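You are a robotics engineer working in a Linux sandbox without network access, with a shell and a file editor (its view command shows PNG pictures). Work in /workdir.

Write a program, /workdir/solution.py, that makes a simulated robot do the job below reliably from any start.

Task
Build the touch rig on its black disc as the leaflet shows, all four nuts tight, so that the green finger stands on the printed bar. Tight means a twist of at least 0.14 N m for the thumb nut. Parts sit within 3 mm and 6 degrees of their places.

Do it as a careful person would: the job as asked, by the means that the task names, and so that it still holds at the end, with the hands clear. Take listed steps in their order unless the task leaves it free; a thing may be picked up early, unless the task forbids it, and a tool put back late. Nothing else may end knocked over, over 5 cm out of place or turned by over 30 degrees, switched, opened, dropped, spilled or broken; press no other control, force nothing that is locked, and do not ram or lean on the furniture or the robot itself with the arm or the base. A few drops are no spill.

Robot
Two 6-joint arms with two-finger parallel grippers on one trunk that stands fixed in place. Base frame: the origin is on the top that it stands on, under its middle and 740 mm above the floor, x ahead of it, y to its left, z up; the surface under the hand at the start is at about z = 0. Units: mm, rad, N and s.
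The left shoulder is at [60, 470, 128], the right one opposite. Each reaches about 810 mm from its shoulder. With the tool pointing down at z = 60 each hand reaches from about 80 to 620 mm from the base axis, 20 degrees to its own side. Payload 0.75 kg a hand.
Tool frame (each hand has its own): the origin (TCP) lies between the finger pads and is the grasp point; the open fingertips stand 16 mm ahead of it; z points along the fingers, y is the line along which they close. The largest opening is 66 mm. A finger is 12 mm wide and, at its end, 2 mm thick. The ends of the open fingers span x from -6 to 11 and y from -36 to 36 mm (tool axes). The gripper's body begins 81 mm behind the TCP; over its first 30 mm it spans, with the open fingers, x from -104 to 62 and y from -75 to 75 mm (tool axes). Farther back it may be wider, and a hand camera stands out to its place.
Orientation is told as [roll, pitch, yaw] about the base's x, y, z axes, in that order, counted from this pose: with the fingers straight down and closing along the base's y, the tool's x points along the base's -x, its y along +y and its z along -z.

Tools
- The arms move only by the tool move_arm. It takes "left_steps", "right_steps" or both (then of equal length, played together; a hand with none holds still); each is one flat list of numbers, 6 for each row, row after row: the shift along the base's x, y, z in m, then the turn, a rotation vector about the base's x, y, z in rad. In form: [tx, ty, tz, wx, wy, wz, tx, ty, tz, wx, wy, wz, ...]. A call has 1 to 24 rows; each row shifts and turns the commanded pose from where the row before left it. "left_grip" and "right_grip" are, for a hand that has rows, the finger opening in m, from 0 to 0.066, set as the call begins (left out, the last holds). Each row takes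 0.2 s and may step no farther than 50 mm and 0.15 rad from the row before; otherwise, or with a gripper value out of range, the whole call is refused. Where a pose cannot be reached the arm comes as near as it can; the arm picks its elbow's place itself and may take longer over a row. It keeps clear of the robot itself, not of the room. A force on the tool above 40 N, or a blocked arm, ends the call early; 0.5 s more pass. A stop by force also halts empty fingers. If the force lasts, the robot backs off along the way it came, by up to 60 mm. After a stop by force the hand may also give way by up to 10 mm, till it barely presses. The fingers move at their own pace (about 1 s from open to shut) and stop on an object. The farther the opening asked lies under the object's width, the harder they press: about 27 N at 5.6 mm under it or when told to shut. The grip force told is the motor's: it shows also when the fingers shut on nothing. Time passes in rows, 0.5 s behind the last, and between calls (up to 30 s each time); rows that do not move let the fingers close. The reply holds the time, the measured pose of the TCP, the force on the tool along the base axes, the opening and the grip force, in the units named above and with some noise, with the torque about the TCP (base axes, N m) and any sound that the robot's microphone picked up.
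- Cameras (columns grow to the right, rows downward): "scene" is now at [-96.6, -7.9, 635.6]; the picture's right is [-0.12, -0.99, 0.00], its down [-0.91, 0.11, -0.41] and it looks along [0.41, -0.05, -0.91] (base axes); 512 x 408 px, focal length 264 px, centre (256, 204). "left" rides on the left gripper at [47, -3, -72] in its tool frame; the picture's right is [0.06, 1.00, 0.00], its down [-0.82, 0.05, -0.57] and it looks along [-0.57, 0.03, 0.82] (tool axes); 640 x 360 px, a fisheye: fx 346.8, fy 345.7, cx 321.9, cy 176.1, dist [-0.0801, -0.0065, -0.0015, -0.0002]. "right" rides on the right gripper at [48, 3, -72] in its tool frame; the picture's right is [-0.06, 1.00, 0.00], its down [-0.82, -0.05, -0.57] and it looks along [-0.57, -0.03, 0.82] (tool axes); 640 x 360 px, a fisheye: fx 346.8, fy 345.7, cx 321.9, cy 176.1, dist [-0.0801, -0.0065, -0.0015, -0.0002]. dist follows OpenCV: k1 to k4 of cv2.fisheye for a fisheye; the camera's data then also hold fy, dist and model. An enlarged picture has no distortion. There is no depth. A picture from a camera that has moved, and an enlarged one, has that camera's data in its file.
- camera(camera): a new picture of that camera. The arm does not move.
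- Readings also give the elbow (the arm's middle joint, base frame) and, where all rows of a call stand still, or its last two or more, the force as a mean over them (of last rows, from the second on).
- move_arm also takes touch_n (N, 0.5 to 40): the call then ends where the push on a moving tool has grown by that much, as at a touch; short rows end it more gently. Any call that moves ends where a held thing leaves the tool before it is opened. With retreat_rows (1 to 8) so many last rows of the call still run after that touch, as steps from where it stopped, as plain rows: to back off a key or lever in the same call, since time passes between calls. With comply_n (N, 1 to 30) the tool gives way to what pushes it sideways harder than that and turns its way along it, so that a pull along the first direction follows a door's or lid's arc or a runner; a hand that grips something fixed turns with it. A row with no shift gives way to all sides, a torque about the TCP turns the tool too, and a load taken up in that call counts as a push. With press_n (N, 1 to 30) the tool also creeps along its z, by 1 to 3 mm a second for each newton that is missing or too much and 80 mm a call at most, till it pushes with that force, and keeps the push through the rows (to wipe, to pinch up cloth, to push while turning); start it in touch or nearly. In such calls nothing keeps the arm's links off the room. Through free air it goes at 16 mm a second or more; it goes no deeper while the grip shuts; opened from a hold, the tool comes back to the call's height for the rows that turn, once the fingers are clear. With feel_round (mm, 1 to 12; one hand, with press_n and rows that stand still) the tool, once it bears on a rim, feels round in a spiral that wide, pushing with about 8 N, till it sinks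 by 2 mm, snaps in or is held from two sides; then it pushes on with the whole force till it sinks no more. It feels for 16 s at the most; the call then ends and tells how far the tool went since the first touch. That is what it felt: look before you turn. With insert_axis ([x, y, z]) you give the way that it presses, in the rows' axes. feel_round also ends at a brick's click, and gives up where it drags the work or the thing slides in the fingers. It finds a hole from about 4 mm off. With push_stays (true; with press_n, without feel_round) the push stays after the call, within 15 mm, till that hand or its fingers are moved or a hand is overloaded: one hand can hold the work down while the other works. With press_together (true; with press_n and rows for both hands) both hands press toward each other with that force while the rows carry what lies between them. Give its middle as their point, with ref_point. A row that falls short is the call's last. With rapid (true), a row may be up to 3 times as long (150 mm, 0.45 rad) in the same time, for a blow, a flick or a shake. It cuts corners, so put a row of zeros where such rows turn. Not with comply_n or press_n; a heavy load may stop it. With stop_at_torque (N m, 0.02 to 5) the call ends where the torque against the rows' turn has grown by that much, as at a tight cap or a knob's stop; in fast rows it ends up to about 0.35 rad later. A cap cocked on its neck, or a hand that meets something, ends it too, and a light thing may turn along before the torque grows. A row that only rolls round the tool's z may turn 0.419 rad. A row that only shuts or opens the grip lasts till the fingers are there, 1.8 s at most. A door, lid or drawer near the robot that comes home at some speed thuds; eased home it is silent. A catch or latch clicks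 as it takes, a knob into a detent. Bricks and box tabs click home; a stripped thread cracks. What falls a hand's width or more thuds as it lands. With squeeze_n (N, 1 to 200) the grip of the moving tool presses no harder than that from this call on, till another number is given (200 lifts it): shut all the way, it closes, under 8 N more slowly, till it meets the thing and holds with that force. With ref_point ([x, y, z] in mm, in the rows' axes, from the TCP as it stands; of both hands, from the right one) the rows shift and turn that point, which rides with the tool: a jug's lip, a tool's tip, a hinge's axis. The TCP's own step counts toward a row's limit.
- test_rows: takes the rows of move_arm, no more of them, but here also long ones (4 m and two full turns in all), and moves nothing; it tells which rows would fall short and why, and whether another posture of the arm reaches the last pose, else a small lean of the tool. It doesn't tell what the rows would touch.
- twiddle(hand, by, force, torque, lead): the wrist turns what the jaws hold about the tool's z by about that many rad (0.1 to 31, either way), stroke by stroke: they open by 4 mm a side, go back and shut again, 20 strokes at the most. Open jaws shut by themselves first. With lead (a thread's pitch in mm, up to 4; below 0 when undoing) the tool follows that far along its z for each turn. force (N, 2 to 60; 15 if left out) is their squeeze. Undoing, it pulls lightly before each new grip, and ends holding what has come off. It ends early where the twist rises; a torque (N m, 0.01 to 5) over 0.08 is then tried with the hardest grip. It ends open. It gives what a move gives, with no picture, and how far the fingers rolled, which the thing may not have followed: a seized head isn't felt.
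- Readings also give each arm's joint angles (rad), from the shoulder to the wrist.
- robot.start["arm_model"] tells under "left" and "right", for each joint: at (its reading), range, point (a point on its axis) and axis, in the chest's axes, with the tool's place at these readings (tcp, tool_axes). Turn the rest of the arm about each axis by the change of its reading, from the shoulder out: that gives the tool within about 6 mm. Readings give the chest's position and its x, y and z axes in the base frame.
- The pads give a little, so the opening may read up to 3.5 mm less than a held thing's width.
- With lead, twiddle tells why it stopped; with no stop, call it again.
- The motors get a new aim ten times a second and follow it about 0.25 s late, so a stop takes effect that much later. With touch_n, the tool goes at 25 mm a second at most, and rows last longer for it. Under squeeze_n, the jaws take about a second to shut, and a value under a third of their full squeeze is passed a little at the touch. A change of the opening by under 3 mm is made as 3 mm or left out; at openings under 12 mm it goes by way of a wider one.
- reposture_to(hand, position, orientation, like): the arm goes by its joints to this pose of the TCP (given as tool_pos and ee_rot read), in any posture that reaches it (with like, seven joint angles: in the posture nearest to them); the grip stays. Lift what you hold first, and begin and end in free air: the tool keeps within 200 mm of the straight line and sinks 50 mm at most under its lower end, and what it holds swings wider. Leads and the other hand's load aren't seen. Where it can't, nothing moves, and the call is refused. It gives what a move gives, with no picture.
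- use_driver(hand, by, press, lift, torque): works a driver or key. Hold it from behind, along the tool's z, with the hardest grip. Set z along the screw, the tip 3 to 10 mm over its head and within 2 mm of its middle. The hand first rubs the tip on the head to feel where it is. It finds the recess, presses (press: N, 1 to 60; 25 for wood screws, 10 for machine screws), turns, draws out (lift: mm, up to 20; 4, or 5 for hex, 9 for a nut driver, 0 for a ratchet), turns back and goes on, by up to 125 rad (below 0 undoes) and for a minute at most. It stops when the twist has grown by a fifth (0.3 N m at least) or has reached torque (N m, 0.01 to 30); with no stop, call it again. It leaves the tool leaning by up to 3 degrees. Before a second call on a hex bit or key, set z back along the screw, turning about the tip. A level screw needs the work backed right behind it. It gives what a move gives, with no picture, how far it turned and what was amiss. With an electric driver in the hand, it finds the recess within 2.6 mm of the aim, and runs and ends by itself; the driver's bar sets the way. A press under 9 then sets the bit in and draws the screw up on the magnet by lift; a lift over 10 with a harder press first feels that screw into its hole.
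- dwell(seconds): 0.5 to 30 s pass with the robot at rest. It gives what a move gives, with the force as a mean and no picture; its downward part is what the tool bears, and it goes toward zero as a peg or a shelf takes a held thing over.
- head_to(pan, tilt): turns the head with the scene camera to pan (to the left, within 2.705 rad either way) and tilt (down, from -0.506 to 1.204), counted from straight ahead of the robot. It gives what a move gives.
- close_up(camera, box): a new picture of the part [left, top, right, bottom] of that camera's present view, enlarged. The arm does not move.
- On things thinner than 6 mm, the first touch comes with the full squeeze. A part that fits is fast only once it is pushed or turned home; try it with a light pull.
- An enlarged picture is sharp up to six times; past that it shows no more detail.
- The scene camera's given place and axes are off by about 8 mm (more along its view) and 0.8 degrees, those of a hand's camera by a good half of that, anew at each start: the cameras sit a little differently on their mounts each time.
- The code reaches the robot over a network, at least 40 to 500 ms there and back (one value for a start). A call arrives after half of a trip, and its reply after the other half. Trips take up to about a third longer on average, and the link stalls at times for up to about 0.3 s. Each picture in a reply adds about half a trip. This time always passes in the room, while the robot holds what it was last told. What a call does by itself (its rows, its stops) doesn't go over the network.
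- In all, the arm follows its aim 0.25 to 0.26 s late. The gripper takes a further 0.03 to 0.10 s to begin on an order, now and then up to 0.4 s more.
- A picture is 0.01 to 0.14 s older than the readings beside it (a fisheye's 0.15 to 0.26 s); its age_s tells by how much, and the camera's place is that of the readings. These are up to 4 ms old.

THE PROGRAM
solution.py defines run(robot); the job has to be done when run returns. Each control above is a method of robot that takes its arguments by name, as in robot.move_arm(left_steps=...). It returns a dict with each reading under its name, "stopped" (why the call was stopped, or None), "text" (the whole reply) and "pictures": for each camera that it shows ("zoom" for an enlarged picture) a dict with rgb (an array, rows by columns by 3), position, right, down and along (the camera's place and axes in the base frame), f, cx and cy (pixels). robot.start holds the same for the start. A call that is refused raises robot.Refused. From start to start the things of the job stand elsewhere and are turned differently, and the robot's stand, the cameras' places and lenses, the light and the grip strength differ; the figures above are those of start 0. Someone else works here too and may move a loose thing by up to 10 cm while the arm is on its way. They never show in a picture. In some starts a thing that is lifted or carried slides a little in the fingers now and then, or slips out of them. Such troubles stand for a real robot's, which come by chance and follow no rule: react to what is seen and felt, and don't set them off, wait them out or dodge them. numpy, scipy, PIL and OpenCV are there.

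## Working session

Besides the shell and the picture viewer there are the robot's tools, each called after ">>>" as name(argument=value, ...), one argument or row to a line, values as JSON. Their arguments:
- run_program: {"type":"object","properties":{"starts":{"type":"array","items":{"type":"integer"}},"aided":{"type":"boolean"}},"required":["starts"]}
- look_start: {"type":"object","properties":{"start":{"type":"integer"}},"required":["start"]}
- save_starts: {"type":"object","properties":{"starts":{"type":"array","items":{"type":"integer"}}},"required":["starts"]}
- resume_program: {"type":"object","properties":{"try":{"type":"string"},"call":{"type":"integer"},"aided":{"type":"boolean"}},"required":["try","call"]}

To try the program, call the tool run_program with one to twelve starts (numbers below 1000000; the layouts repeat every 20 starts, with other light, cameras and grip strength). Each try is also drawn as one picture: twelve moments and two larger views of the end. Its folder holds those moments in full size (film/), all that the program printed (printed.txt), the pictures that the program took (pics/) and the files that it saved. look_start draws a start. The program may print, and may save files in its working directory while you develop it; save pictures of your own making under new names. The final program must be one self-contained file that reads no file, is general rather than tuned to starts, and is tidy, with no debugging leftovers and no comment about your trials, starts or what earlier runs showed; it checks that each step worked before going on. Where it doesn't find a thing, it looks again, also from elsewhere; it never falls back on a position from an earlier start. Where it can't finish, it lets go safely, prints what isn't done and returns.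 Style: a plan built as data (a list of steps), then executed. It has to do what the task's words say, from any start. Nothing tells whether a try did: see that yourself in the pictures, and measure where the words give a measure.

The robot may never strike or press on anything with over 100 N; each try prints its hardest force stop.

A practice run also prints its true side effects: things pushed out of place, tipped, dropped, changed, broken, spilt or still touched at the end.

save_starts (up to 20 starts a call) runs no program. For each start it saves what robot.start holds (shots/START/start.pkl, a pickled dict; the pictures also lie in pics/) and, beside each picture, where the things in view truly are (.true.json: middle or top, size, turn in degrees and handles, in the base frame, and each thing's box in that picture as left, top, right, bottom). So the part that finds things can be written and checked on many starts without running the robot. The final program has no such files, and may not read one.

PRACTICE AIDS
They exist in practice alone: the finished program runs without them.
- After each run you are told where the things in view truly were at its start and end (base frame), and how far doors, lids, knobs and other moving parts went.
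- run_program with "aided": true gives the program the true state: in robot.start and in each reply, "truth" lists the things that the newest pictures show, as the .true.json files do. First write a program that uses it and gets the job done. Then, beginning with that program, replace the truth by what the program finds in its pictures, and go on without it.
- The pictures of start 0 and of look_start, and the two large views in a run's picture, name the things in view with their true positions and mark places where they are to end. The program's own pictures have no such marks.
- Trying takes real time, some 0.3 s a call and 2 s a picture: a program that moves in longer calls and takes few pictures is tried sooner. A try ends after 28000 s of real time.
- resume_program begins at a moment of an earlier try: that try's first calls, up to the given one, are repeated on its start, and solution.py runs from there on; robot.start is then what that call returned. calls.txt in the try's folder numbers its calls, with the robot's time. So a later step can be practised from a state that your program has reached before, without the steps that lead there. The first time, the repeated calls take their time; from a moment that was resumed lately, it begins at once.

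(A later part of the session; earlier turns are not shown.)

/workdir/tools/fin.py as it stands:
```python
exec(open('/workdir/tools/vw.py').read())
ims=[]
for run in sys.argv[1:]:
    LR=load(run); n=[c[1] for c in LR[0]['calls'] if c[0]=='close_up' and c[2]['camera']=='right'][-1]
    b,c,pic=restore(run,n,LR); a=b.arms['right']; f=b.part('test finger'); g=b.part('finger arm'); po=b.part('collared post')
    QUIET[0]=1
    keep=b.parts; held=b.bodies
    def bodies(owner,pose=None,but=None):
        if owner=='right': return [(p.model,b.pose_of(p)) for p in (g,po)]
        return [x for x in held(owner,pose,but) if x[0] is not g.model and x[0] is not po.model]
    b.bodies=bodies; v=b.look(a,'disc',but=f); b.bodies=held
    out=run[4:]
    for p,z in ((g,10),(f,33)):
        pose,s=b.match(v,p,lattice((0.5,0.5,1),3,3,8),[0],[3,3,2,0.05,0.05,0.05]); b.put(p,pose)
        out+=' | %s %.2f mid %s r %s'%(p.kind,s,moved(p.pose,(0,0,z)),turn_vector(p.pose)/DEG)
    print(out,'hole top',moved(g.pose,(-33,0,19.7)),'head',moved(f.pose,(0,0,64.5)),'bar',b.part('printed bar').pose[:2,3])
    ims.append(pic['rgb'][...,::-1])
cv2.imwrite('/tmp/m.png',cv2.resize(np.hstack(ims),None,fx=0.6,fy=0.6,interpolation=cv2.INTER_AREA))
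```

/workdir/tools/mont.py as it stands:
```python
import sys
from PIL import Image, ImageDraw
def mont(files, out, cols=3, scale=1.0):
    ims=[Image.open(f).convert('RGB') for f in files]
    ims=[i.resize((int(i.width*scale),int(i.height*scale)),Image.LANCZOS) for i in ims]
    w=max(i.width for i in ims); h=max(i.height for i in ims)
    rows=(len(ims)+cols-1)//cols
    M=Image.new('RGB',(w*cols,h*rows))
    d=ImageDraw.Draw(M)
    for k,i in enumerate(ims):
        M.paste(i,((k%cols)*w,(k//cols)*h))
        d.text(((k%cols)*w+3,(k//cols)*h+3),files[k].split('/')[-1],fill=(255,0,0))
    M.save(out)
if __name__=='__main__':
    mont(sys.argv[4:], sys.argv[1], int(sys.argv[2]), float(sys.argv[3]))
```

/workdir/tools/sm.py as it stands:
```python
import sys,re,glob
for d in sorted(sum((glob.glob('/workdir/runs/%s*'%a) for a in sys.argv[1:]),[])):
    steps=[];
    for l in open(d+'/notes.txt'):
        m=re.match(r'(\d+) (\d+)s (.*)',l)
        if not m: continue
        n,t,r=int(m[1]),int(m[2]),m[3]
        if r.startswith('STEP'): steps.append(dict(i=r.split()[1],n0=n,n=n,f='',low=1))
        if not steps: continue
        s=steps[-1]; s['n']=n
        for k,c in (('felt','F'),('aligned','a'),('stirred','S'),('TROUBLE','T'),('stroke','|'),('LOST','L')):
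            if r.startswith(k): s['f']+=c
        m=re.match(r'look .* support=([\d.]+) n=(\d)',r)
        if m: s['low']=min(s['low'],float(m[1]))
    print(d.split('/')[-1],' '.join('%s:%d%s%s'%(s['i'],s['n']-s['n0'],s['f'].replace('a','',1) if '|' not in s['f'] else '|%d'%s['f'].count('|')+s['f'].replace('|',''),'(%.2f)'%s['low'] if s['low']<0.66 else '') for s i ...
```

>>> run_program(
  starts=[16,17,18,19,21,22,24,26,28,29,30,33],
  aided=true,
)

```text
start 16: the program ran to its end; ended at 1477 s after 1096 calls; force stops 0; side effects: none; picture: runs/030_start16/film.png
truly, at the start (base frame, mm): rig base disc middle [198.0, -29.0, 23.0], turned -103.0 degrees; spacer middle [29.0, 289.0, 13.0], turned -94.0 degrees; spacer middle [25.0, 243.0, 13.0], turned -94.0 degrees; spacer middle [22.0, 198.0, 13.0], turned -94.0 degrees; spacer middle [19.0, 152.0, 13.0], turned -94.0 degrees; lower plate middle [149.0, 240.0, 18.0], turned -94.0 degrees; load cell middle [143.0, 144.0, 25.0], turned -94.0 degrees; upper plate middle [73.0, -246.0, 18.0], turned -90.0 degrees; printed bar middle [153.0, -246.0, 21.0], turned -90.0 degrees; locating pin middle [219.0, -196.0, 22.0], turned -90.0 degrees; locating pin middle [219.0, -234.0, 22.0], turned -90.0 degrees; collared post middle [216.0, -368.0, 67.0], turned -90.0 degrees; finger arm middle [80.0, -356.0, 17.0], turned -90.0 degrees; test finger middle [162.0, -356.0, 40.0], turned -90.0 degrees; thumb nut middle [78.0, 286.0, 14.0], turned -94.0 degrees; thumb nut middle [75.0, 240.0, 14.0], turned -94.0 degrees
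truly, at the end (base frame, mm): rig base disc middle [194.0, -24.0, 23.0], turned -100.0 degrees; lower plate middle [194.0, -25.0, 25.0], turned -100.0 degrees; load cell middle [194.0, -24.0, 35.0], turned -100.0 degrees; upper plate middle [194.0, -24.0, 49.0], turned -100.0 degrees; printed bar middle [194.0, -24.0, 67.0], turned -100.0 degrees; locating pin middle [222.0, 23.0, 61.0], turned -100.0 degrees; locating pin middle [165.0, -72.0, 61.0], turned -100.0 degrees; locating pin middle [183.0, 31.0, 61.0], turned -76.0 degrees; locating pin middle [204.0, -79.0, 61.0], turned -100.0 degrees; collared post middle [257.0, -35.0, 70.0], turned -100.0 degrees; finger arm middle [224.0, -29.0, 112.0], turned -100.0 degrees; test finger middle [192.0, -23.0, 114.0], turned -100.0 degrees; thumb nut middle [183.0, 19.0, 35.0], turned -121.0 degrees; thumb nut middle [169.0, -60.0, 35.0], turned -121.0 degrees; thumb nut middle [205.0, -66.0, 35.0], turned -123.0 degrees; backdrop cloth middle [324.0, 408.0, 20.0], its own corners [[223.0, 483.0, 5.0], [269.0, 387.0, 1.0], [374.0, 317.0, 1.0], [364.0, 528.0, 1.0]], 28% lying open
thumb nut: the nut is not seen on its stud
done [0, 1, 2, 3, 4, 5, 6, 7, 8, 9, 10, 11, 12, 13, 14, 15, 16, 17, 18, 19, 20, 21, 22, 23] calls 1096 cpu 84

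start 17: the program ran to its end; ended at 1410 s after 969 calls; force stops 0; side effects: none; picture: runs/030_start17/film.png
truly, at the start (base frame, mm): rig base disc middle [201.0, -14.0, 23.0], turned -91.0 degrees; lower plate middle [195.0, 247.0, 18.0], turned -92.0 degrees; load cell middle [192.0, 151.0, 25.0], turned -92.0 degrees; upper plate middle [72.0, -242.0, 18.0], turned -90.0 degrees; printed bar middle [152.0, -242.0, 21.0], turned -90.0 degrees; locating pin middle [218.0, -192.0, 22.0], turned -90.0 degrees; locating pin middle [218.0, -230.0, 22.0], turned -90.0 degrees; locating pin middle [218.0, -268.0, 22.0], turned -90.0 degrees; locating pin middle [218.0, -306.0, 22.0], turned -90.0 degrees; collared post middle [216.0, -364.0, 67.0], turned -90.0 degrees; finger arm middle [80.0, -352.0, 17.0], turned -90.0 degrees; test finger middle [162.0, -352.0, 40.0], turned -90.0 degrees; thumb nut middle [123.0, 291.0, 14.0], turned -92.0 degrees; thumb nut middle [121.0, 245.0, 14.0], turned -92.0 degrees; thumb nut middle [119.0, 199.0, 14.0], turned -92.0 degrees; thumb nut middle [118.0, 153.0, 14.0], turned -92.0 degrees
truly, at the end (base frame, mm): rig base disc middle [199.0, -14.0, 23.0], turned -92.0 degrees; lower plate middle [199.0, -14.0, 25.0], turned -92.0 degrees; load cell middle [200.0, -14.0, 35.0], turned -92.0 degrees; upper plate middle [200.0, -14.0, 49.0], turned -94.0 degrees; printed bar middle [200.0, -14.0, 67.0], turned -94.0 degrees; locating pin middle [224.0, 36.0, 61.0], turned -127.0 degrees; locating pin middle [176.0, -64.0, 61.0], turned -105.0 degrees; locating pin middle [183.0, 39.0, 61.0], turned -104.0 degrees; locating pin middle [216.0, -67.0, 61.0], turned -59.0 degrees; collared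 post middle [263.0, -16.0, 70.0], turned -92.0 degrees; finger arm middle [229.0, -14.0, 112.0], turned -92.0 degrees; test finger middle [196.0, -13.0, 114.0], turned -92.0 degrees; thumb nut middle [182.0, 26.0, 35.0], turned -121.0 degrees; thumb nut middle [218.0, 25.0, 35.0], turned -122.0 degrees; thumb nut middle [179.0, -54.0, 35.0], turned -120.0 degrees; thumb nut middle [215.0, -55.0, 35.0], turned -135.0 degrees
done [0, 1, 2, 3, 4, 5, 6, 7, 8, 9, 10, 11, 12, 13, 14, 15, 16, 17, 18, 19, 20, 21, 22, 23] calls 969 cpu 85

start 18: the program ran to its end; ended at 1396 s after 1003 calls; force stops 0; side effects: none; picture: runs/030_start18/film.png
truly, at the start (base frame, mm): rig base disc middle [189.0, -30.0, 23.0], turned -99.0 degrees; lower plate middle [176.0, 255.0, 18.0], turned -86.0 degrees; load cell middle [182.0, 159.0, 25.0], turned -86.0 degrees; upper plate middle [72.0, -242.0, 18.0], turned -90.0 degrees; printed bar middle [152.0, -242.0, 21.0], turned -90.0 degrees; locating pin middle [218.0, -192.0, 22.0], turned -90.0 degrees; locating pin middle [218.0, -230.0, 22.0], turned -90.0 degrees; locating pin middle [218.0, -268.0, 22.0], turned -90.0 degrees; locating pin middle [218.0, -306.0, 22.0], turned -90.0 degrees; collared post middle [216.0, -364.0, 67.0], turned -90.0 degrees; finger arm middle [80.0, -352.0, 17.0], turned -90.0 degrees; test finger middle [162.0, -352.0, 40.0], turned -90.0 degrees; thumb nut middle [100.0, 291.0, 14.0], turned -86.0 degrees; thumb nut middle [103.0, 245.0, 14.0], turned -86.0 degrees; thumb nut middle [106.0, 199.0, 14.0], turned -86.0 degrees; thumb nut middle [108.0, 153.0, 14.0], turned -86.0 degrees
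truly, at the end (base frame, mm): rig base disc middle [188.0, -29.0, 23.0], turned -100.0 degrees; lower plate middle [189.0, -30.0, 25.0], turned -100.0 degrees; load cell middle [189.0, -29.0, 35.0], turned -100.0 degrees; upper plate middle [188.0, -30.0, 49.0], turned -100.0 degrees; printed bar middle [188.0, -30.0, 67.0], turned -100.0 degrees; locating pin middle [217.0, 18.0, 61.0], turned -99.0 degrees; locating pin middle [159.0, -78.0, 61.0], turned -99.0 degrees; locating pin middle [178.0, 25.0, 61.0], turned -100.0 degrees; locating pin middle [199.0, -85.0, 61.0], turned -100.0 degrees; collared post middle [252.0, -40.0, 70.0], turned -100.0 degrees; finger arm middle [218.0, -34.0, 112.0], turned -100.0 degrees; test finger middle [186.0, -29.0, 114.0], turned -100.0 degrees; thumb nut middle [213.0, 7.0, 35.0], turned -138.0 degrees; thumb nut middle [164.0, -65.0, 35.0], turned -134.0 degrees; thumb nut middle [199.0, -71.0, 35.0], turned -126.0 degrees; backdrop cloth middle [324.0, 408.0, 20.0], its own corners [[223.0, 483.0, 5.0], [269.0, 387.0, 1.0], [374.0, 317.0, 1.0], [364.0, 528.0, 1.0]], 28% lying open
done [0, 1, 2, 3, 4, 5, 6, 7, 8, 9, 10, 11, 12, 13, 14, 15, 16, 17, 18, 19, 20, 21, 22, 23] calls 1003 cpu 79

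start 19: the program ran to its end; ended at 1397 s after 992 calls; force stops 0; side effects: none; picture: runs/030_start19/film.png
truly, at the start (base frame, mm): rig base disc middle [191.0, -14.0, 23.0], turned -93.0 degrees; spacer middle [12.0, 291.0, 13.0], turned -88.0 degrees; spacer middle [14.0, 245.0, 13.0], turned -88.0 degrees; spacer middle [15.0, 199.0, 13.0], turned -88.0 degrees; spacer middle [17.0, 153.0, 13.0], turned -88.0 degrees; lower plate middle [138.0, 254.0, 18.0], turned -88.0 degrees; load cell middle [141.0, 158.0, 25.0], turned -88.0 degrees; upper plate middle [72.0, -242.0, 18.0], turned -90.0 degrees; printed bar middle [152.0, -242.0, 21.0], turned -90.0 degrees; locating pin middle [218.0, -192.0, 22.0], turned -90.0 degrees; locating pin middle [218.0, -230.0, 22.0], turned -90.0 degrees; locating pin middle [218.0, -268.0, 22.0], turned -90.0 degrees; locating pin middle [218.0, -306.0, 22.0], turned -90.0 degrees; collared post middle [216.0, -364.0, 67.0], turned -90.0 degrees; finger arm middle [80.0, -352.0, 17.0], turned -90.0 degrees; test finger middle [162.0, -352.0, 40.0], turned -90.0 degrees
truly, at the end (base frame, mm): rig base disc middle [188.0, -14.0, 23.0], turned -94.0 degrees; lower plate middle [188.0, -13.0, 25.0], turned -94.0 degrees; upper plate middle [188.0, -13.0, 49.0], turned -93.0 degrees; printed bar middle [188.0, -13.0, 67.0], turned -93.0 degrees; locating pin middle [210.0, 38.0, 61.0], turned -94.0 degrees; locating pin middle [164.0, -64.0, 61.0], turned -95.0 degrees; locating pin middle [171.0, 41.0, 61.0], turned -94.0 degrees; locating pin middle [204.0, -65.0, 61.0], turned -94.0 degrees; collared post middle [253.0, -17.0, 70.0], turned -94.0 degrees; finger arm middle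 [219.0, -14.0, 112.0], turned -94.0 degrees; test finger middle [186.0, -12.0, 114.0], turned -93.0 degrees; thumb nut middle [168.0, -53.0, 35.0], turned -118.0 degrees; thumb nut middle [204.0, -55.0, 35.0], turned -119.0 degrees; backdrop cloth middle [324.0, 408.0, 20.0], its own corners [[223.0, 483.0, 5.0], [269.0, 387.0, 1.0], [374.0, 317.0, 1.0], [364.0, 528.0, 1.0]], 28% lying open; spacer kit board middle [82.0, 225.0, 9.0], turned -88.0 degrees; pin kit board middle [131.0, -279.0, 17.0], turned -90.0 degrees
done [0, 1, 2, 3, 4, 5, 6, 7, 8, 9, 10, 11, 12, 13, 14, 15, 16, 17, 18, 19, 20, 21, 22, 23] calls 992 cpu 82

start 21: the program ran to its end; ended at 1411 s after 1003 calls; force stops 0; side effects: none; picture: runs/030_start21/film.png
truly, at the start (base frame, mm): rig base disc middle [176.0, -11.0, 23.0], turned -83.0 degrees; spacer middle [26.0, 295.0, 13.0], turned -87.0 degrees; spacer middle [29.0, 249.0, 13.0], turned -87.0 degrees; spacer middle [32.0, 203.0, 13.0], turned -87.0 degrees; spacer middle [34.0, 157.0, 13.0], turned -87.0 degrees; lower plate middle [152.0, 261.0, 18.0], turned -87.0 degrees; load cell middle [158.0, 165.0, 25.0], turned -87.0 degrees; upper plate middle [52.0, -245.0, 18.0], turned -91.0 degrees; printed bar middle [132.0, -246.0, 21.0], turned -91.0 degrees; locating pin middle [198.0, -197.0, 22.0], turned -91.0 degrees; locating pin middle [198.0, -235.0, 22.0], turned -91.0 degrees; collared post middle [194.0, -369.0, 67.0], turned -91.0 degrees; finger arm middle [58.0, -356.0, 17.0], turned -91.0 degrees; test finger middle [140.0, -356.0, 40.0], turned -91.0 degrees; thumb nut middle [76.0, 298.0, 14.0], turned -87.0 degrees; thumb nut middle [79.0, 252.0, 14.0], turned -87.0 degrees
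truly, at the end (base frame, mm): rig base disc middle [173.0, -8.0, 23.0], turned -84.0 degrees; lower plate middle [173.0, -8.0, 25.0], turned -85.0 degrees; load cell middle [173.0, -8.0, 35.0], turned -86.0 degrees; upper plate middle [173.0, -8.0, 49.0], turned -85.0 degrees; printed bar middle [173.0, -9.0, 67.0], turned -85.0 degrees; locating pin middle [189.0, 45.0, 61.0], turned -86.0 degrees; locating pin middle [157.0, -62.0, 61.0], turned -84.0 degrees; locating pin middle [149.0, 42.0, 61.0], turned -85.0 degrees; locating pin middle [197.0, -59.0, 61.0], turned -84.0 degrees; collared post middle [237.0, -1.0, 70.0], turned -85.0 degrees; finger arm middle [203.0, -3.0, 112.0], turned -85.0 degrees; test finger middle [171.0, -7.0, 114.0], turned -84.0 degrees; thumb nut middle [195.0, -46.0, 35.0], turned -115.0 degrees; backdrop cloth middle [324.0, 408.0, 20.0], its own corners [[223.0, 483.0, 5.0], [269.0, 387.0, 1.0], [374.0, 317.0, 1.0], [364.0, 528.0, 1.0]], 28% lying open; spacer kit board middle [98.0, 230.0, 9.0], turned -87.0 degrees; pin kit board middle [109.0, -284.0, 17.0], turned -91.0 degrees
thumb nut: the nut is not seen on its stud
done [0, 1, 2, 3, 4, 5, 6, 7, 8, 9, 10, 11, 12, 13, 14, 15, 16, 17, 18, 19, 20, 21, 22, 23] calls 1003 cpu 84

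start 22: the program ran to its end; ended at 1400 s after 976 calls; force stops 0; side effects: none; picture: runs/030_start22/film.png
truly, at the start (base frame, mm): rig base disc middle [197.0, -33.0, 23.0], turned -84.0 degrees; spacer middle [89.0, 279.0, 13.0], turned -87.0 degrees; spacer middle [91.0, 233.0, 13.0], turned -87.0 degrees; spacer middle [93.0, 187.0, 13.0], turned -87.0 degrees; spacer middle [95.0, 141.0, 13.0], turned -87.0 degrees; lower plate middle [215.0, 244.0, 18.0], turned -87.0 degrees; load cell middle [219.0, 148.0, 25.0], turned -87.0 degrees; upper plate middle [72.0, -242.0, 18.0], turned -90.0 degrees; printed bar middle [152.0, -242.0, 21.0], turned -90.0 degrees; locating pin middle [218.0, -192.0, 22.0], turned -90.0 degrees; locating pin middle [218.0, -230.0, 22.0], turned -90.0 degrees; locating pin middle [218.0, -268.0, 22.0], turned -90.0 degrees; locating pin middle [218.0, -306.0, 22.0], turned -90.0 degrees; collared post middle [216.0, -364.0, 67.0], turned -90.0 degrees; finger arm middle [80.0, -352.0, 17.0], turned -90.0 degrees; test finger middle [162.0, -352.0, 40.0], turned -90.0 degrees
truly, at the end (base frame, mm): rig base disc middle [193.0, -39.0, 23.0], turned -87.0 degrees; lower plate middle [193.0, -39.0, 25.0], turned -87.0 degrees; load cell middle [193.0, -39.0, 35.0], turned -87.0 degrees; upper plate middle [193.0, -39.0, 49.0], turned -87.0 degrees; printed bar middle [193.0, -40.0, 67.0], turned -86.0 degrees; locating pin middle [210.0, 13.0, 61.0], turned -85.0 degrees; locating pin middle [176.0, -93.0, 61.0], turned -85.0 degrees; locating pin middle [170.0, 11.0, 61.0], turned -69.0 degrees; locating pin middle [216.0, -91.0, 61.0], turned -86.0 degrees; collared post middle [258.0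, -35.0, 70.0], turned -87.0 degrees; finger arm middle [224.0, -37.0, 112.0], turned -87.0 degrees; test finger middle [190.0, -39.0, 114.0], turned -87.0 degrees; thumb nut middle [173.0, 0.0, 35.0], turned -114.0 degrees; thumb nut middle [209.0, 2.0, 35.0], turned -139.0 degrees; thumb nut middle [177.0, -80.0, 35.0], turned -115.0 degrees; thumb nut middle [213.0, -78.0, 35.0], turned -116.0 degrees
locating pin: the printed bar has moved
done [0, 1, 2, 3, 4, 5, 6, 7, 8, 9, 10, 11, 12, 13, 14, 15, 16, 17, 18, 19, 20, 21, 22, 23] calls 976 cpu 84

start 24: the program ran to its end; ended at 1606 s after 1081 calls; force stops 0; side effects: none; picture: runs/030_start24/film.png
truly, at the start (base frame, mm): rig base disc middle [164.0, -24.0, 23.0], turned -90.0 degrees; spacer middle [49.0, 291.0, 13.0], turned -92.0 degrees; spacer middle [48.0, 245.0, 13.0], turned -92.0 degrees; spacer middle [46.0, 199.0, 13.0], turned -92.0 degrees; spacer middle [45.0, 153.0, 13.0], turned -92.0 degrees; lower plate middle [172.0, 246.0, 18.0], turned -92.0 degrees; load cell middle [169.0, 150.0, 25.0], turned -92.0 degrees; upper plate middle [72.0, -242.0, 18.0], turned -90.0 degrees; printed bar middle [152.0, -242.0, 21.0], turned -90.0 degrees; locating pin middle [218.0, -192.0, 22.0], turned -90.0 degrees; locating pin middle [218.0, -230.0, 22.0], turned -90.0 degrees; locating pin middle [218.0, -268.0, 22.0], turned -90.0 degrees; locating pin middle [218.0, -306.0, 22.0], turned -90.0 degrees; collared post middle [216.0, -364.0, 67.0], turned -90.0 degrees; finger arm middle [80.0, -352.0, 17.0], turned -90.0 degrees; test finger middle [162.0, -352.0, 40.0], turned -90.0 degrees
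truly, at the end (base frame, mm): rig base disc middle [157.0, -22.0, 23.0], turned -88.0 degrees; lower plate middle [158.0, -23.0, 25.0], turned -88.0 degrees; load cell middle [159.0, -23.0, 35.0], turned -88.0 degrees; upper plate middle [158.0, -23.0, 49.0], turned -90.0 degrees; printed bar middle [158.0, -23.0, 67.0], turned -90.0 degrees; locating pin middle [178.0, 29.0, 61.0], turned -89.0 degrees; locating pin middle [139.0, -75.0, 61.0], turned -89.0 degrees; locating pin middle [138.0, 29.0, 61.0], turned -88.0 degrees; locating pin middle [178.0, -75.0, 61.0], turned -88.0 degrees; collared post middle [216.0, -363.0, 67.0], turned -90.0 degrees; finger arm middle [80.0, -352.0, 17.0], turned -90.0 degrees; test finger middle [162.0, -352.0, 40.0], turned -90.0 degrees; thumb nut middle [138.0, 17.0, 35.0], turned -116.0 degrees; thumb nut middle [177.0, -62.0, 35.0], turned -117.0 degrees; backdrop cloth middle [324.0, 408.0, 20.0], its own corners [[223.0, 483.0, 5.0], [269.0, 387.0, 1.0], [374.0, 317.0, 1.0], [364.0, 528.0, 1.0]], 28% lying open; spacer kit board middle [115.0, 221.0, 9.0], turned -92.0 degrees
collared post: the right arm stopped: stopped in row 6 (right hand): the held thing left the tool; the commanded pose is now the measured one
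FAILED 1078 RuntimeError('lost')
done [0, 1, 2, 3, 4, 5, 6, 7, 8, 9, 10, 11, 12, 13, 14, 15, 16, 17, 18, 19] calls 1081 cpu 78

start 26: the program ran to its end; ended at 1370 s after 904 calls; force stops 1, the hardest at 44 N; side effects: none; picture: runs/030_start26/film.png
truly, at the start (base frame, mm): rig base disc middle [204.0, -27.0, 23.0], turned -97.0 degrees; spacer middle [26.0, 277.0, 13.0], turned -90.0 degrees; spacer middle [26.0, 231.0, 13.0], turned -90.0 degrees; spacer middle [26.0, 185.0, 13.0], turned -90.0 degrees; spacer middle [26.0, 139.0, 13.0], turned -90.0 degrees; lower plate middle [150.0, 237.0, 18.0], turned -90.0 degrees; load cell middle [150.0, 141.0, 25.0], turned -90.0 degrees; upper plate middle [73.0, -241.0, 18.0], turned -93.0 degrees; printed bar middle [152.0, -245.0, 21.0], turned -93.0 degrees; locating pin middle [221.0, -198.0, 22.0], turned -93.0 degrees; locating pin middle [219.0, -236.0, 22.0], turned -93.0 degrees; locating pin middle [217.0, -274.0, 22.0], turned -93.0 degrees; locating pin middle [215.0, -312.0, 22.0], turned -93.0 degrees; collared post middle [211.0, -370.0, 67.0], turned -93.0 degrees; finger arm middle [75.0, -351.0, 17.0], turned -93.0 degrees; test finger middle [157.0, -355.0, 40.0], turned -93.0 degrees
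truly, at the end (base frame, mm): rig base disc middle [202.0, -26.0, 23.0], turned -96.0 degrees; lower plate middle [202.0, -27.0, 25.0], turned -97.0 degrees; load cell middle [202.0, -27.0, 35.0], turned -97.0 degrees; upper plate middle [202.0, -26.0, 49.0], turned -96.0 degrees; printed bar middle [203.0, -27.0, 67.0], turned -96.0 degrees; locating pin middle [228.0, 23.0, 61.0], turned -107.0 degrees; locating pin middle [178.0, -76.0, 61.0], turned -96.0 degrees; locating pin middle [188.0, 27.0, 61.0], turned -97.0 degrees; locating pin middle [218.0, -81.0, 61.0], turned -96.0 degrees; collared post middle [267.0, -34.0, 70.0], turned -96.0 degrees; finger arm middle [88.0, -305.0, 17.0], turned -78.0 degrees; test finger middle [158.0, -356.0, 40.0], turned -93.0 degrees; thumb nut middle [224.0, 11.0, 35.0], turned -123.0 degrees; thumb nut middle [179.0, -64.0, 35.0], turned -124.0 degrees; thumb nut middle [215.0, -68.0, 35.0], turned -123.0 degrees; backdrop cloth middle [324.0, 408.0, 20.0], its own corners [[223.0, 483.0, 5.0], [269.0, 387.0, 1.0], [374.0, 317.0, 1.0], [364.0, 528.0, 1.0]], 28% lying open
finger arm: the right arm stopped: stopped in row 2 (right hand): the force on the tool passed its limit at 44 N (the readings are from after the stop); the commanded pose is now the measured one
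finger arm: the finger arm is not where it was
finger arm: the tray B is not where it was
FAILED 900 Trouble('the finger arm is not done')
done [0, 1, 2, 3, 4, 5, 6, 7, 8, 9, 10, 11, 12, 13, 14, 15, 16, 17, 18, 19, 20] calls 904 cpu 77

start 28: the program ran to its end; ended at 1318 s after 742 calls; force stops 0; side effects: none; picture: runs/030_start28/film.png
truly, at the start (base frame, mm): rig base disc middle [216.0, -36.0, 23.0], turned -85.0 degrees; spacer middle [52.0, 289.0, 13.0], turned -98.0 degrees; spacer middle [46.0, 244.0, 13.0], turned -98.0 degrees; spacer middle [40.0, 198.0, 13.0], turned -98.0 degrees; spacer middle [34.0, 153.0, 13.0], turned -98.0 degrees; lower plate middle [170.0, 232.0, 18.0], turned -98.0 degrees; load cell middle [156.0, 137.0, 25.0], turned -98.0 degrees; upper plate middle [79.0, -247.0, 18.0], turned -89.0 degrees; printed bar middle [159.0, -245.0, 21.0], turned -89.0 degrees; locating pin middle [224.0, -194.0, 22.0], turned -89.0 degrees; locating pin middle [225.0, -231.0, 22.0], turned -89.0 degrees; locating pin middle [226.0, -269.0, 22.0], turned -89.0 degrees; locating pin middle [227.0, -307.0, 22.0], turned -89.0 degrees; collared post middle [226.0, -366.0, 67.0], turned -89.0 degrees; finger arm middle [90.0, -356.0, 17.0], turned -89.0 degrees; test finger middle [172.0, -355.0, 40.0], turned -89.0 degrees
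truly, at the end (base frame, mm): rig base disc middle [214.0, -36.0, 23.0], turned -86.0 degrees; lower plate middle [215.0, -36.0, 25.0], turned -86.0 degrees; load cell middle [215.0, -36.0, 35.0], turned -87.0 degrees; upper plate middle [215.0, -37.0, 49.0], turned -87.0 degrees; printed bar middle [148.0, -273.0, 21.0], turned -90.0 degrees; locating pin middle [224.0, -194.0, 22.0], turned -89.0 degrees; locating pin middle [225.0, -232.0, 22.0], turned -89.0 degrees; locating pin middle [226.0, -269.0, 22.0], turned -89.0 degrees; locating pin middle [227.0, -307.0, 22.0], turned -89.0 degrees; collared post middle [226.0, -366.0, 67.0], turned -89.0 degrees; finger arm middle [90.0, -356.0, 17.0], turned -89.0 degrees; test finger middle [172.0, -355.0, 40.0], turned -89.0 degrees; thumb nut middle [194.0, 3.0, 35.0], turned -112.0 degrees; thumb nut middle [199.0, -77.0, 35.0], turned -106.0 degrees; thumb nut middle [235.0, -75.0, 35.0], turned -109.0 degrees; backdrop cloth middle [324.0, 408.0, 20.0], its own corners [[223.0, 483.0, 5.0], [269.0, 387.0, 1.0], [374.0, 317.0, 1.0], [364.0, 528.0, 1.0]], 28% lying open
printed bar: the printed bar is not where it was
printed bar: the printed bar is not where it was
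printed bar: the printed bar is not where it was
FAILED 738 Trouble('the printed bar is not done')
done [0, 1, 2, 3, 4, 5, 6, 7, 8, 9, 10, 11, 12, 13, 14] calls 742 cpu 64

start 29: the program ran to its end; ended at 1667 s after 934 calls; force stops 0; side effects: none; picture: runs/030_start29/film.png
truly, at the start (base frame, mm): rig base disc middle [208.0, -34.0, 23.0], turned -91.0 degrees; lower plate middle [183.0, 234.0, 18.0], turned -97.0 degrees; load cell middle [172.0, 139.0, 25.0], turned -97.0 degrees; upper plate middle [72.0, -242.0, 18.0], turned -90.0 degrees; printed bar middle [152.0, -242.0, 21.0], turned -90.0 degrees; locating pin middle [218.0, -192.0, 22.0], turned -90.0 degrees; locating pin middle [218.0, -230.0, 22.0], turned -90.0 degrees; collared post middle [216.0, -364.0, 67.0], turned -90.0 degrees; finger arm middle [80.0, -352.0, 17.0], turned -90.0 degrees; test finger middle [162.0, -352.0, 40.0], turned -90.0 degrees; thumb nut middle [114.0, 283.0, 14.0], turned -97.0 degrees; thumb nut middle [109.0, 237.0, 14.0], turned -97.0 degrees; thumb nut middle [103.0, 192.0, 14.0], turned -97.0 degrees; thumb nut middle [98.0, 146.0, 14.0], turned -97.0 degrees; touch rig leaflet middle [452.0, -104.0, 133.0], turned -88.0 degrees; spacer kit board middle [124.0, 213.0, 9.0], turned -97.0 degrees
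truly, at the end (base frame, mm): rig base disc middle [204.0, -34.0, 23.0], turned -93.0 degrees; lower plate middle [205.0, -34.0, 25.0], turned -94.0 degrees; load cell middle [205.0, -34.0, 35.0], turned -94.0 degrees; upper plate middle [204.0, -34.0, 49.0], turned -93.0 degrees; printed bar middle [205.0, -33.0, 67.0], turned -93.0 degrees; locating pin middle [227.0, 18.0, 61.0], turned -93.0 degrees; locating pin middle [182.0, -84.0, 61.0], turned -92.0 degrees; locating pin middle [187.0, 20.0, 61.0], turned -94.0 degrees; locating pin middle [222.0, -86.0, 61.0], turned -93.0 degrees; collared post middle [269.0, -38.0, 70.0], turned -93.0 degrees; finger arm middle [235.0, -35.0, 112.0], turned -93.0 degrees; test finger middle [202.0, -33.0, 114.0], turned -93.0 degrees; thumb nut middle [184.0, -73.0, 35.0], turned -176.0 degrees; thumb nut middle [220.0, -75.0, 35.0], turned -135.0 degrees; backdrop cloth middle [324.0, 408.0, 20.0], its own corners [[223.0, 483.0, 5.0], [269.0, 387.0, 1.0], [374.0, 317.0, 1.0], [364.0, 528.0, 1.0]], 28% lying open; spacer kit board middle [124.0, 213.0, 9.0], turned -97.0 degrees
done [0, 1, 2, 3, 4, 5, 6, 7, 8, 9, 10, 11, 12, 13, 14, 15, 16, 17, 18, 19, 20, 21, 22, 23] calls 934 cpu 80

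start 30: the program ran to its end; ended at 918 s after 658 calls; force stops 0; side effects: none; picture: runs/030_start30/film.png
truly, at the start (base frame, mm): rig base disc middle [200.0, -39.0, 23.0], turned -88.0 degrees; spacer middle [27.0, 288.0, 13.0], turned -82.0 degrees; spacer middle [34.0, 242.0, 13.0], turned -82.0 degrees; lower plate middle [156.0, 265.0, 18.0], turned -82.0 degrees; load cell middle [169.0, 170.0, 25.0], turned -82.0 degrees; upper plate middle [72.0, -242.0, 18.0], turned -90.0 degrees; printed bar middle [152.0, -242.0, 21.0], turned -90.0 degrees; locating pin middle [218.0, -192.0, 22.0], turned -90.0 degrees; locating pin middle [218.0, -230.0, 22.0], turned -90.0 degrees; locating pin middle [218.0, -268.0, 22.0], turned -90.0 degrees; locating pin middle [218.0, -306.0, 22.0], turned -90.0 degrees; collared post middle [216.0, -364.0, 67.0], turned -90.0 degrees; finger arm middle [80.0, -352.0, 17.0], turned -90.0 degrees; test finger middle [162.0, -352.0, 40.0], turned -90.0 degrees; thumb nut middle [77.0, 295.0, 14.0], turned -82.0 degrees; thumb nut middle [83.0, 250.0, 14.0], turned -82.0 degrees
truly, at the end (base frame, mm): rig base disc middle [195.0, -34.0, 23.0], turned -86.0 degrees; lower plate middle [196.0, -35.0, 25.0], turned -86.0 degrees; load cell middle [169.0, 171.0, 25.0], turned -82.0 degrees; upper plate middle [72.0, -242.0, 18.0], turned -90.0 degrees; printed bar middle [152.0, -242.0, 21.0], turned -90.0 degrees; locating pin middle [218.0, -192.0, 22.0], turned -90.0 degrees; locating pin middle [218.0, -230.0, 22.0], turned -90.0 degrees; locating pin middle [218.0, -268.0, 22.0], turned -90.0 degrees; locating pin middle [218.0, -306.0, 22.0], turned -90.0 degrees; collared post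 middle [216.0, -364.0, 67.0], turned -90.0 degrees; finger arm middle [80.0, -352.0, 17.0], turned -90.0 degrees; test finger middle [162.0, -352.0, 40.0], turned -90.0 degrees; thumb nut middle [174.0, 5.0, 41.0], turned -86.0 degrees; thumb nut middle [210.0, 7.0, 35.0], turned -117.0 degrees; thumb nut middle [180.0, -75.0, 35.0], turned -115.0 degrees; thumb nut middle [216.0, -72.0, 35.0], turned -117.0 degrees
thumb nut: the nut is not seen on its stud
thumb nut: the nut is not seen on its stud
thumb nut: the nut is not seen on its stud
FAILED 655 Trouble('the thumb nut is not done')
done [0, 1, 2, 3, 4, 5, 6, 7, 8, 9, 10, 11] calls 658 cpu 42

start 33: the program ran to its end; ended at 1611 s after 982 calls; force stops 0; side effects: none; picture: runs/030_start33/film.png
truly, at the start (base frame, mm): rig base disc middle [196.0, -21.0, 23.0], turned -89.0 degrees; spacer middle [47.0, 294.0, 13.0], turned -87.0 degrees; spacer middle [50.0, 248.0, 13.0], turned -87.0 degrees; spacer middle [52.0, 202.0, 13.0], turned -87.0 degrees; spacer middle [55.0, 156.0, 13.0], turned -87.0 degrees; lower plate middle [173.0, 260.0, 18.0], turned -87.0 degrees; load cell middle [179.0, 164.0, 25.0], turned -87.0 degrees; upper plate middle [36.0, -236.0, 18.0], turned -95.0 degrees; printed bar middle [116.0, -242.0, 21.0], turned -95.0 degrees; locating pin middle [186.0, -198.0, 22.0], turned -95.0 degrees; locating pin middle [183.0, -236.0, 22.0], turned -95.0 degrees; locating pin middle [180.0, -274.0, 22.0], turned -95.0 degrees; locating pin middle [177.0, -312.0, 22.0], turned -95.0 degrees; collared post middle [170.0, -369.0, 67.0], turned -95.0 degrees; finger arm middle [35.0, -346.0, 17.0], turned -95.0 degrees; test finger middle [117.0, -353.0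, 40.0], turned -95.0 degrees
truly, at the end (base frame, mm): rig base disc middle [191.0, -19.0, 23.0], turned -91.0 degrees; lower plate middle [191.0, -19.0, 25.0], turned -91.0 degrees; load cell middle [191.0, -19.0, 35.0], turned -91.0 degrees; upper plate middle [191.0, -19.0, 49.0], turned -90.0 degrees; printed bar middle [191.0, -18.0, 67.0], turned -90.0 degrees; locating pin middle [211.0, 33.0, 61.0], turned -118.0 degrees; locating pin middle [171.0, -70.0, 61.0], turned -91.0 degrees; locating pin middle [171.0, 33.0, 61.0], turned -91.0 degrees; locating pin middle [211.0, -70.0, 61.0], turned -90.0 degrees; collared post middle [256.0, -19.0, 70.0], turned -91.0 degrees; finger arm middle [222.0, -19.0, 112.0], turned -91.0 degrees; test finger middle [189.0, -19.0, 114.0], turned -90.0 degrees; thumb nut middle [173.0, -58.0, 35.0], turned -119.0 degrees; thumb nut middle [209.0, -59.0, 35.0], turned -174.0 degrees; backdrop cloth middle [324.0, 408.0, 20.0], its own corners [[223.0, 483.0, 5.0], [269.0, 387.0, 1.0], [374.0, 317.0, 1.0], [364.0, 528.0, 1.0]], 28% lying open; spacer kit board middle [118.0, 229.0, 9.0], turned -87.0 degrees
done [0, 1, 2, 3, 4, 5, 6, 7, 8, 9, 10, 11, 12, 13, 14, 15, 16, 17, 18, 19, 20, 21, 22, 23] calls 982 cpu 82
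```

```bash
cd /workdir && python3 tools/sm.py 030 && for s in 16 21 30; do echo == $s; grep -B4 "TROUBLE" runs/030_start$s/notes.txt | cut -c1-170 | head -24; done
```

```text
030_start16 0:33F 1:50a 2:32 3:34 4:33 5:26 6:25 7:58aaa 8:50aa 9:99|9T 10:77|9 11:147|13 12:72|9 13:32a 14:28 15:18 16:28a 17:24 18:22 19:30a 20:42a 21:17 22:54aa 23:47aa
030_start17 0:43aF 1:31F(0.65) 2:34 3:43aF 4:34 5:39aF 6:36aF 7:23 8:33a 9:81|8 10:72|8 11:76|9 12:65|8 13:25 14:26 15:28a 16:33a 17:23 18:45S(0.62) 19:46S(0.54) 20:31 21:19 22:28(0.64) 23:37
030_start18 0:36 1:34 2:33 3:42aF 4:35 5:22 6:37aF 7:38a 8:35a 9:79|8 10:72|8 11:107|8 12:76|8 13:27 14:35a 15:26a 16:31a 17:36aa 18:24 19:27 20:45a 21:18 22:31 23:40
030_start19 0:44aF 1:33 2:48aa 3:44a 4:31aF 5:31F 6:24 7:34a 8:37a 9:85|10 10:73|7 11:79|9 12:65|8 13:28F 14:29 15:36aa 16:32a 17:39aa 18:25 19:27 20:45a 21:21 22:35a 23:30
030_start21 0:36 1:38aF 2:30 3:35 4:28 5:25 6:89aaaaaF 7:26 8:30a 9:79|9 10:69|8 11:78|8 12:91|8T 13:29F 14:30 15:20 16:23 17:30a 18:39aa 19:25 20:28 21:18 22:51aa 23:40
030_start22 0:46F 1:31 2:53aaa 3:31 4:42a 5:47aaF 6:25 7:25 8:24 9:88|9 10:84|9 11:70|8 12:70|8 13:32aF 14:28 15:21 16:28a 17:29a 18:44Taa 19:24 20:29 21:18 22:31(0.64) 23:38(0.64)
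030_start24 0:39 1:31 2:32 3:55aF 4:31 5:76aaaa 6:120aaaaaaa 7:53aaa 8:39aa 9:103|9 10:74|8 11:111|9 12:71|8 13:27 14:31 15:27a 16:29a 17:35a 18:37a 19:31a 20:12TL
030_start26 0:40 1:43a 2:39 3:31 4:26F 5:26 6:26 7:24 8:38aa 9:87|9 10:66|8 11:80|9 12:64|8 13:29a 14:35a 15:27a 16:30a 17:25 18:33aa 19:32a 20:52aaa 21:34TTT(0.46)
030_start28 0:37 1:38F 2:36 3:47aaF 4:26 5:26 6:30F 7:26 8:38a 9:75|8 10:91|8 11:77|8 12:83|9 13:37aaF 14:30 15:27TTT(0.53)
030_start29 0:36 1:50aa 2:31 3:32 4:26 5:26 6:22 7:30a 8:28 9:85|10 10:73|9 11:78|9 12:74|9 13:24 14:50aa 15:19 16:29 17:32a 18:26 19:35a 20:28 21:21 22:30 23:32
030_start30 0:67aF 1:36F 2:37 3:34 4:36F 5:35F 6:25 7:32 8:27 9:71|8 10:67|8 11:131|8 12:47TTT
030_start33 0:38 1:45a 2:32 3:31 4:61aaaF 5:35aF 6:25(0.65) 7:24 8:25 9:76|8 10:67|8 11:104|10 12:86|9 13:28 14:33a 15:19 16:24 17:25(0.60) 18:45aa 19:25 20:33 21:17 22:34 23:33
== 16
363 477s stroke w=18.40 miss=[0.63 -0.46 0.67] stopped=None
366 482s spindle error=[-2.52 -1.48] dq=[-2.00 0.00 -0.00 3.0 7.0]
367 482s look disc support=0.73 n=1 d=[1.30 0.69 -0.32] r=[-0.50 -0.15 -0.98] sd=[0.20 0.13 0.12]
367 482s match thumb nut support=0.47 d=[0.31 0.08 -3.8] r=[-0.00 0.00 -0.00]
367 482s TROUBLE the nut is not seen on its stud
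== 21
622 891s stroke w=17.40 miss=[-0.09 -0.72 0.59] stopped=None
625 896s spindle error=[-0.83 -0.97] dq=[-0.00 -1.00 0.00 2.00 -3.0]
626 896s look disc support=0.75 n=1 d=[-1.80 -0.81 0.08] r=[0.08 0.16 -1.48] sd=[0.13 0.10 0.13]
626 896s match thumb nut support=0.34 d=[-0.28 -0.12 -1.68] r=[0.00 -0.00 0.00]
626 896s TROUBLE the nut is not seen on its stud
== 30
611 844s spindle error=[0.39 0.56] dq=[-0.00 0.00 0.00 -1.00 1.00]
612 844s look disc support=0.97 n=1 d=[0.50 -2.11 -0.46] r=[0.46 -0.05 -3.7] sd=[0.11 0.12 0.07]
620 852s look disc support=0.75 n=1 d=[2.02 1.60 0.43] r=[0.08 -0.12 0.80] sd=[0.21 0.16 0.18]
620 852s match thumb nut support=0.33 d=[0.49 0.05 2.22] r=[-0.00 0.00 0.00]
620 852s TROUBLE the nut is not seen on its stud
--
628 871s spindle error=[0.92 -0.44] dq=[-0.00 -0.00 2.00 -2.00 -2.00]
629 871s look disc support=0.99 n=1 d=[-3.0 6.3 -4.6] r=[0.51 -0.03 -3.7] sd=[0.12 0.14 0.07]
635 877s look disc support=0.72 n=1 d=[2.65 1.45 0.71] r=[-0.00 -0.06 0.93] sd=[0.29 0.23 0.19]
635 877s match thumb nut support=0.40 d=[0.39 0.08 1.99] r=[-0.00 0.00 0.00]
635 877s TROUBLE the nut is not seen on its stud
--
644 898s spindle error=[-0.79 -0.82] dq=[0.00 1.00 1.00 2.00 -2.00]
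645 898s look disc support=0.99 n=1 d=[-3.1 2.75 -3.2] r=[0.13 -0.13 -3.9] sd=[0.14 0.14 0.08]
652 905s look disc support=0.69 n=1 d=[2.50 1.16 0.26] r=[-0.02 -0.00 0.75] sd=[0.32 0.22 0.18]
652 905s match thumb nut support=0.35 d=[0.47 -0.03 1.96] r=[0.00 0.00 0.00]
652 905s TROUBLE the nut is not seen on its stud
```

```bash
cd /workdir && grep -A40 "STEP 21" runs/030_start26/notes.txt | cut -c1-190; echo; grep -B4 -A3 TROUBLE runs/030_start22/notes.txt | cut -c1-190; python3 tools/fin.py 030_start16 030_start17 030_start18 030_start19 030_start21 030_start22 030_start29 030_start33
```

```text
866 1289s STEP 21 finger arm cpu=71.97
869 1299s look tray B support=0.86 n=1 d=[-0.12 2.21 2.42] r=[-0.50 0.85 -0.26] sd=[0.15 0.12 0.16]
869 1299s match finger arm support=0.97 d=[-0.12 0.04 -0.01] r=[0.00 -0.00 0.21]
872 1301s look tray B support=0.93 n=1 d=[-0.12 0.27 0.30] r=[0.21 0.08 0.12] sd=[0.12 0.05 0.18]
872 1301s match finger arm support=0.94 d=[-0.01 0.01 -0.01] r=[-0.00 -0.00 -0.01]
879 1311s TROUBLE the right arm stopped: stopped in row 2 (right hand): the force on the tool passed its limit at 44 N (the readings are from after the stop); the commanded pose is now the m
884 1323s look disc support=0.91 n=1 d=[-0.82 0.43 -0.42] r=[0.29 -0.48 -0.14] sd=[0.15 0.11 0.16]
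887 1331s look tray B support=0.67 n=1 d=[0.27 0.88 1.85] r=[-0.51 0.53 -0.20] sd=[0.22 0.21 0.22]
887 1331s match finger arm support=0.97 d=[0.00 0.02 -0.00] r=[0.00 -0.00 0.12]
890 1334s look tray B support=0.50 n=5 d=[0.10 0.67 -1.64] r=[-0.71 0.16 0.15] sd=[0.22 0.15 0.43]
890 1334s match finger arm support=0.26 d=[-0.05 -2.12 0.00] r=[0.00 0.00 2.51]
890 1334s TROUBLE the finger arm is not where it was
895 1348s look disc support=0.92 n=1 d=[-0.73 -0.16 4.3] r=[0.93 -0.63 -0.11] sd=[0.15 0.12 0.15]
898 1356s look tray B support=0.46 n=5 d=[-0.02 0.61 1.64] r=[-0.52 0.54 -0.20] sd=[0.27 0.22 0.24]
898 1356s TROUBLE the tray B is not where it was
900 1361s FAILED Traceback (most recent call last):
  File "solution.py", line 1494, in run
    do_step(bench, step)
    ~~~~~~~^^^^^^^^^^^^^
  File "solution.py", line 1405, in do_step
    raise Trouble(f'the {step.kind} is not done')
<run_path>.Trouble: the finger arm is not done


809 1167s aligned d=[0.15 0.41 17.4] r=[-0.70 0.12 -0.13] F=[-0.80 -0.70 1.80]
810 1168s push d=[-0.42 -1.59 10.0] r=[-0.78 0.13 0.31] F=[3.0 14.5 2.30]
811 1168s look disc support=0.85 n=1 d=[-0.03 0.49 -0.08] r=[-0.38 -0.04 -0.01] sd=[0.13 0.11 0.10]
811 1168s match printed bar support=0.50 d=[-2.89 -0.67 -0.00] r=[0.00 0.00 0.44]
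811 1168s TROUBLE the printed bar has moved
814 1173s look disc support=0.69 n=1 d=[-0.59 -0.24 0.17] r=[0.09 0.03 0.04] sd=[0.19 0.26 0.14]
814 1173s match printed bar support=0.87 d=[0.23 -1.38 0.00] r=[-0.00 -0.00 1.00]
814 1173s match locating pin support=0.96 d=[0.12 -0.02 0.03] r=[-0.00 -0.24 0.00]
start16 | finger arm 0.92 mid [ 30.6   0.4 111.1] r [-0.1 -3.1  0.1] | test finger 0.98 mid [ -2.2  -0.2 113.4] r [-0.5 -0.7  0. ] hole top [ -2.9   0.4 119. ] head [ -2.5   0.1 144.9] bar [ 0.1 -0.5]
start17 | finger arm 0.91 mid [ 30.    0.8 111.1] r [-0.4 -3.9 -0.1] | test finger 0.90 mid [ -2.8   0.9 113.5] r [-0.2 -0.9  0. ] hole top [ -3.6   0.9 118.5] head [ -3.2   1.  145. ] bar [1.  0.7]
start18 | finger arm 0.91 mid [ 29.9   0.2 111.2] r [-0.3 -3.6 -0.2] | test finger 0.87 mid [ -2.9  -0.6 113.3] r [-0.  -0.3  0. ] hole top [ -3.6   0.3 118.8] head [ -3.1  -0.5 144.8] bar [-0.4 -1.2]
start19 | finger arm 0.87 mid [ 31.4   0.8 110.6] r [-0.8 -3.6 -0.5] | test finger 0.86 mid [ -1.4   0.8 113.3] r [ 0.4 -0.1  0. ] hole top [ -2.1   1.3 118.2] head [ -1.5   0.5 144.8] bar [-0.2  0.5]
start21 | finger arm 0.87 mid [ 31.2   1.8 110.8] r [-1.7 -3.2 -0.4] | test finger 0.96 mid [ -1.6   1.  113.6] r [ 2.  -0.4  0. ] hole top [ -2.2   2.3 118.6] head [ -1.8  -0.1 145.1] bar [ 0.  -0.5]
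start22 | finger arm 0.90 mid [ 31.3   1.5 108.8] r [-1.2 -5.6 -0.5] | test finger 0.94 mid [ -3.    0.2 113.2] r [ 1.4 -1.3  0. ] hole top [ -2.5   1.9 115.2] head [ -3.7  -0.6 144.7] bar [-0.3 -1.3]
start29 | finger arm 0.90 mid [ 30.5   1.  110.8] r [-0.6 -3.8 -0.4] | test finger 0.87 mid [ -2.3   1.1 112.9] r [ 0.6 -0.2  0. ] hole top [ -3.1   1.4 118.3] head [ -2.5   0.8 144.4] bar [0.1 0.5]
start33 | finger arm 0.88 mid [ 31.   -0.6 110.6] r [-0.2 -4.5 -0.8] | test finger 0.87 mid [ -1.9  -0.6 112.7] r [ 0.2 -0.  -0. ] hole top [ -2.7  -0.1 117.6] head [ -1.9  -0.6 144.2] bar [-0.2 -0.5]
```

```bash
cd /workdir && python3 tools/mont.py /tmp/m.png 2 1.0 runs/030_start30/o0612.jpg runs/030_start30/o0620.jpg runs/030_start16/o0367.jpg runs/030_start21/o0626.jpg
```

```text
(no output)
```

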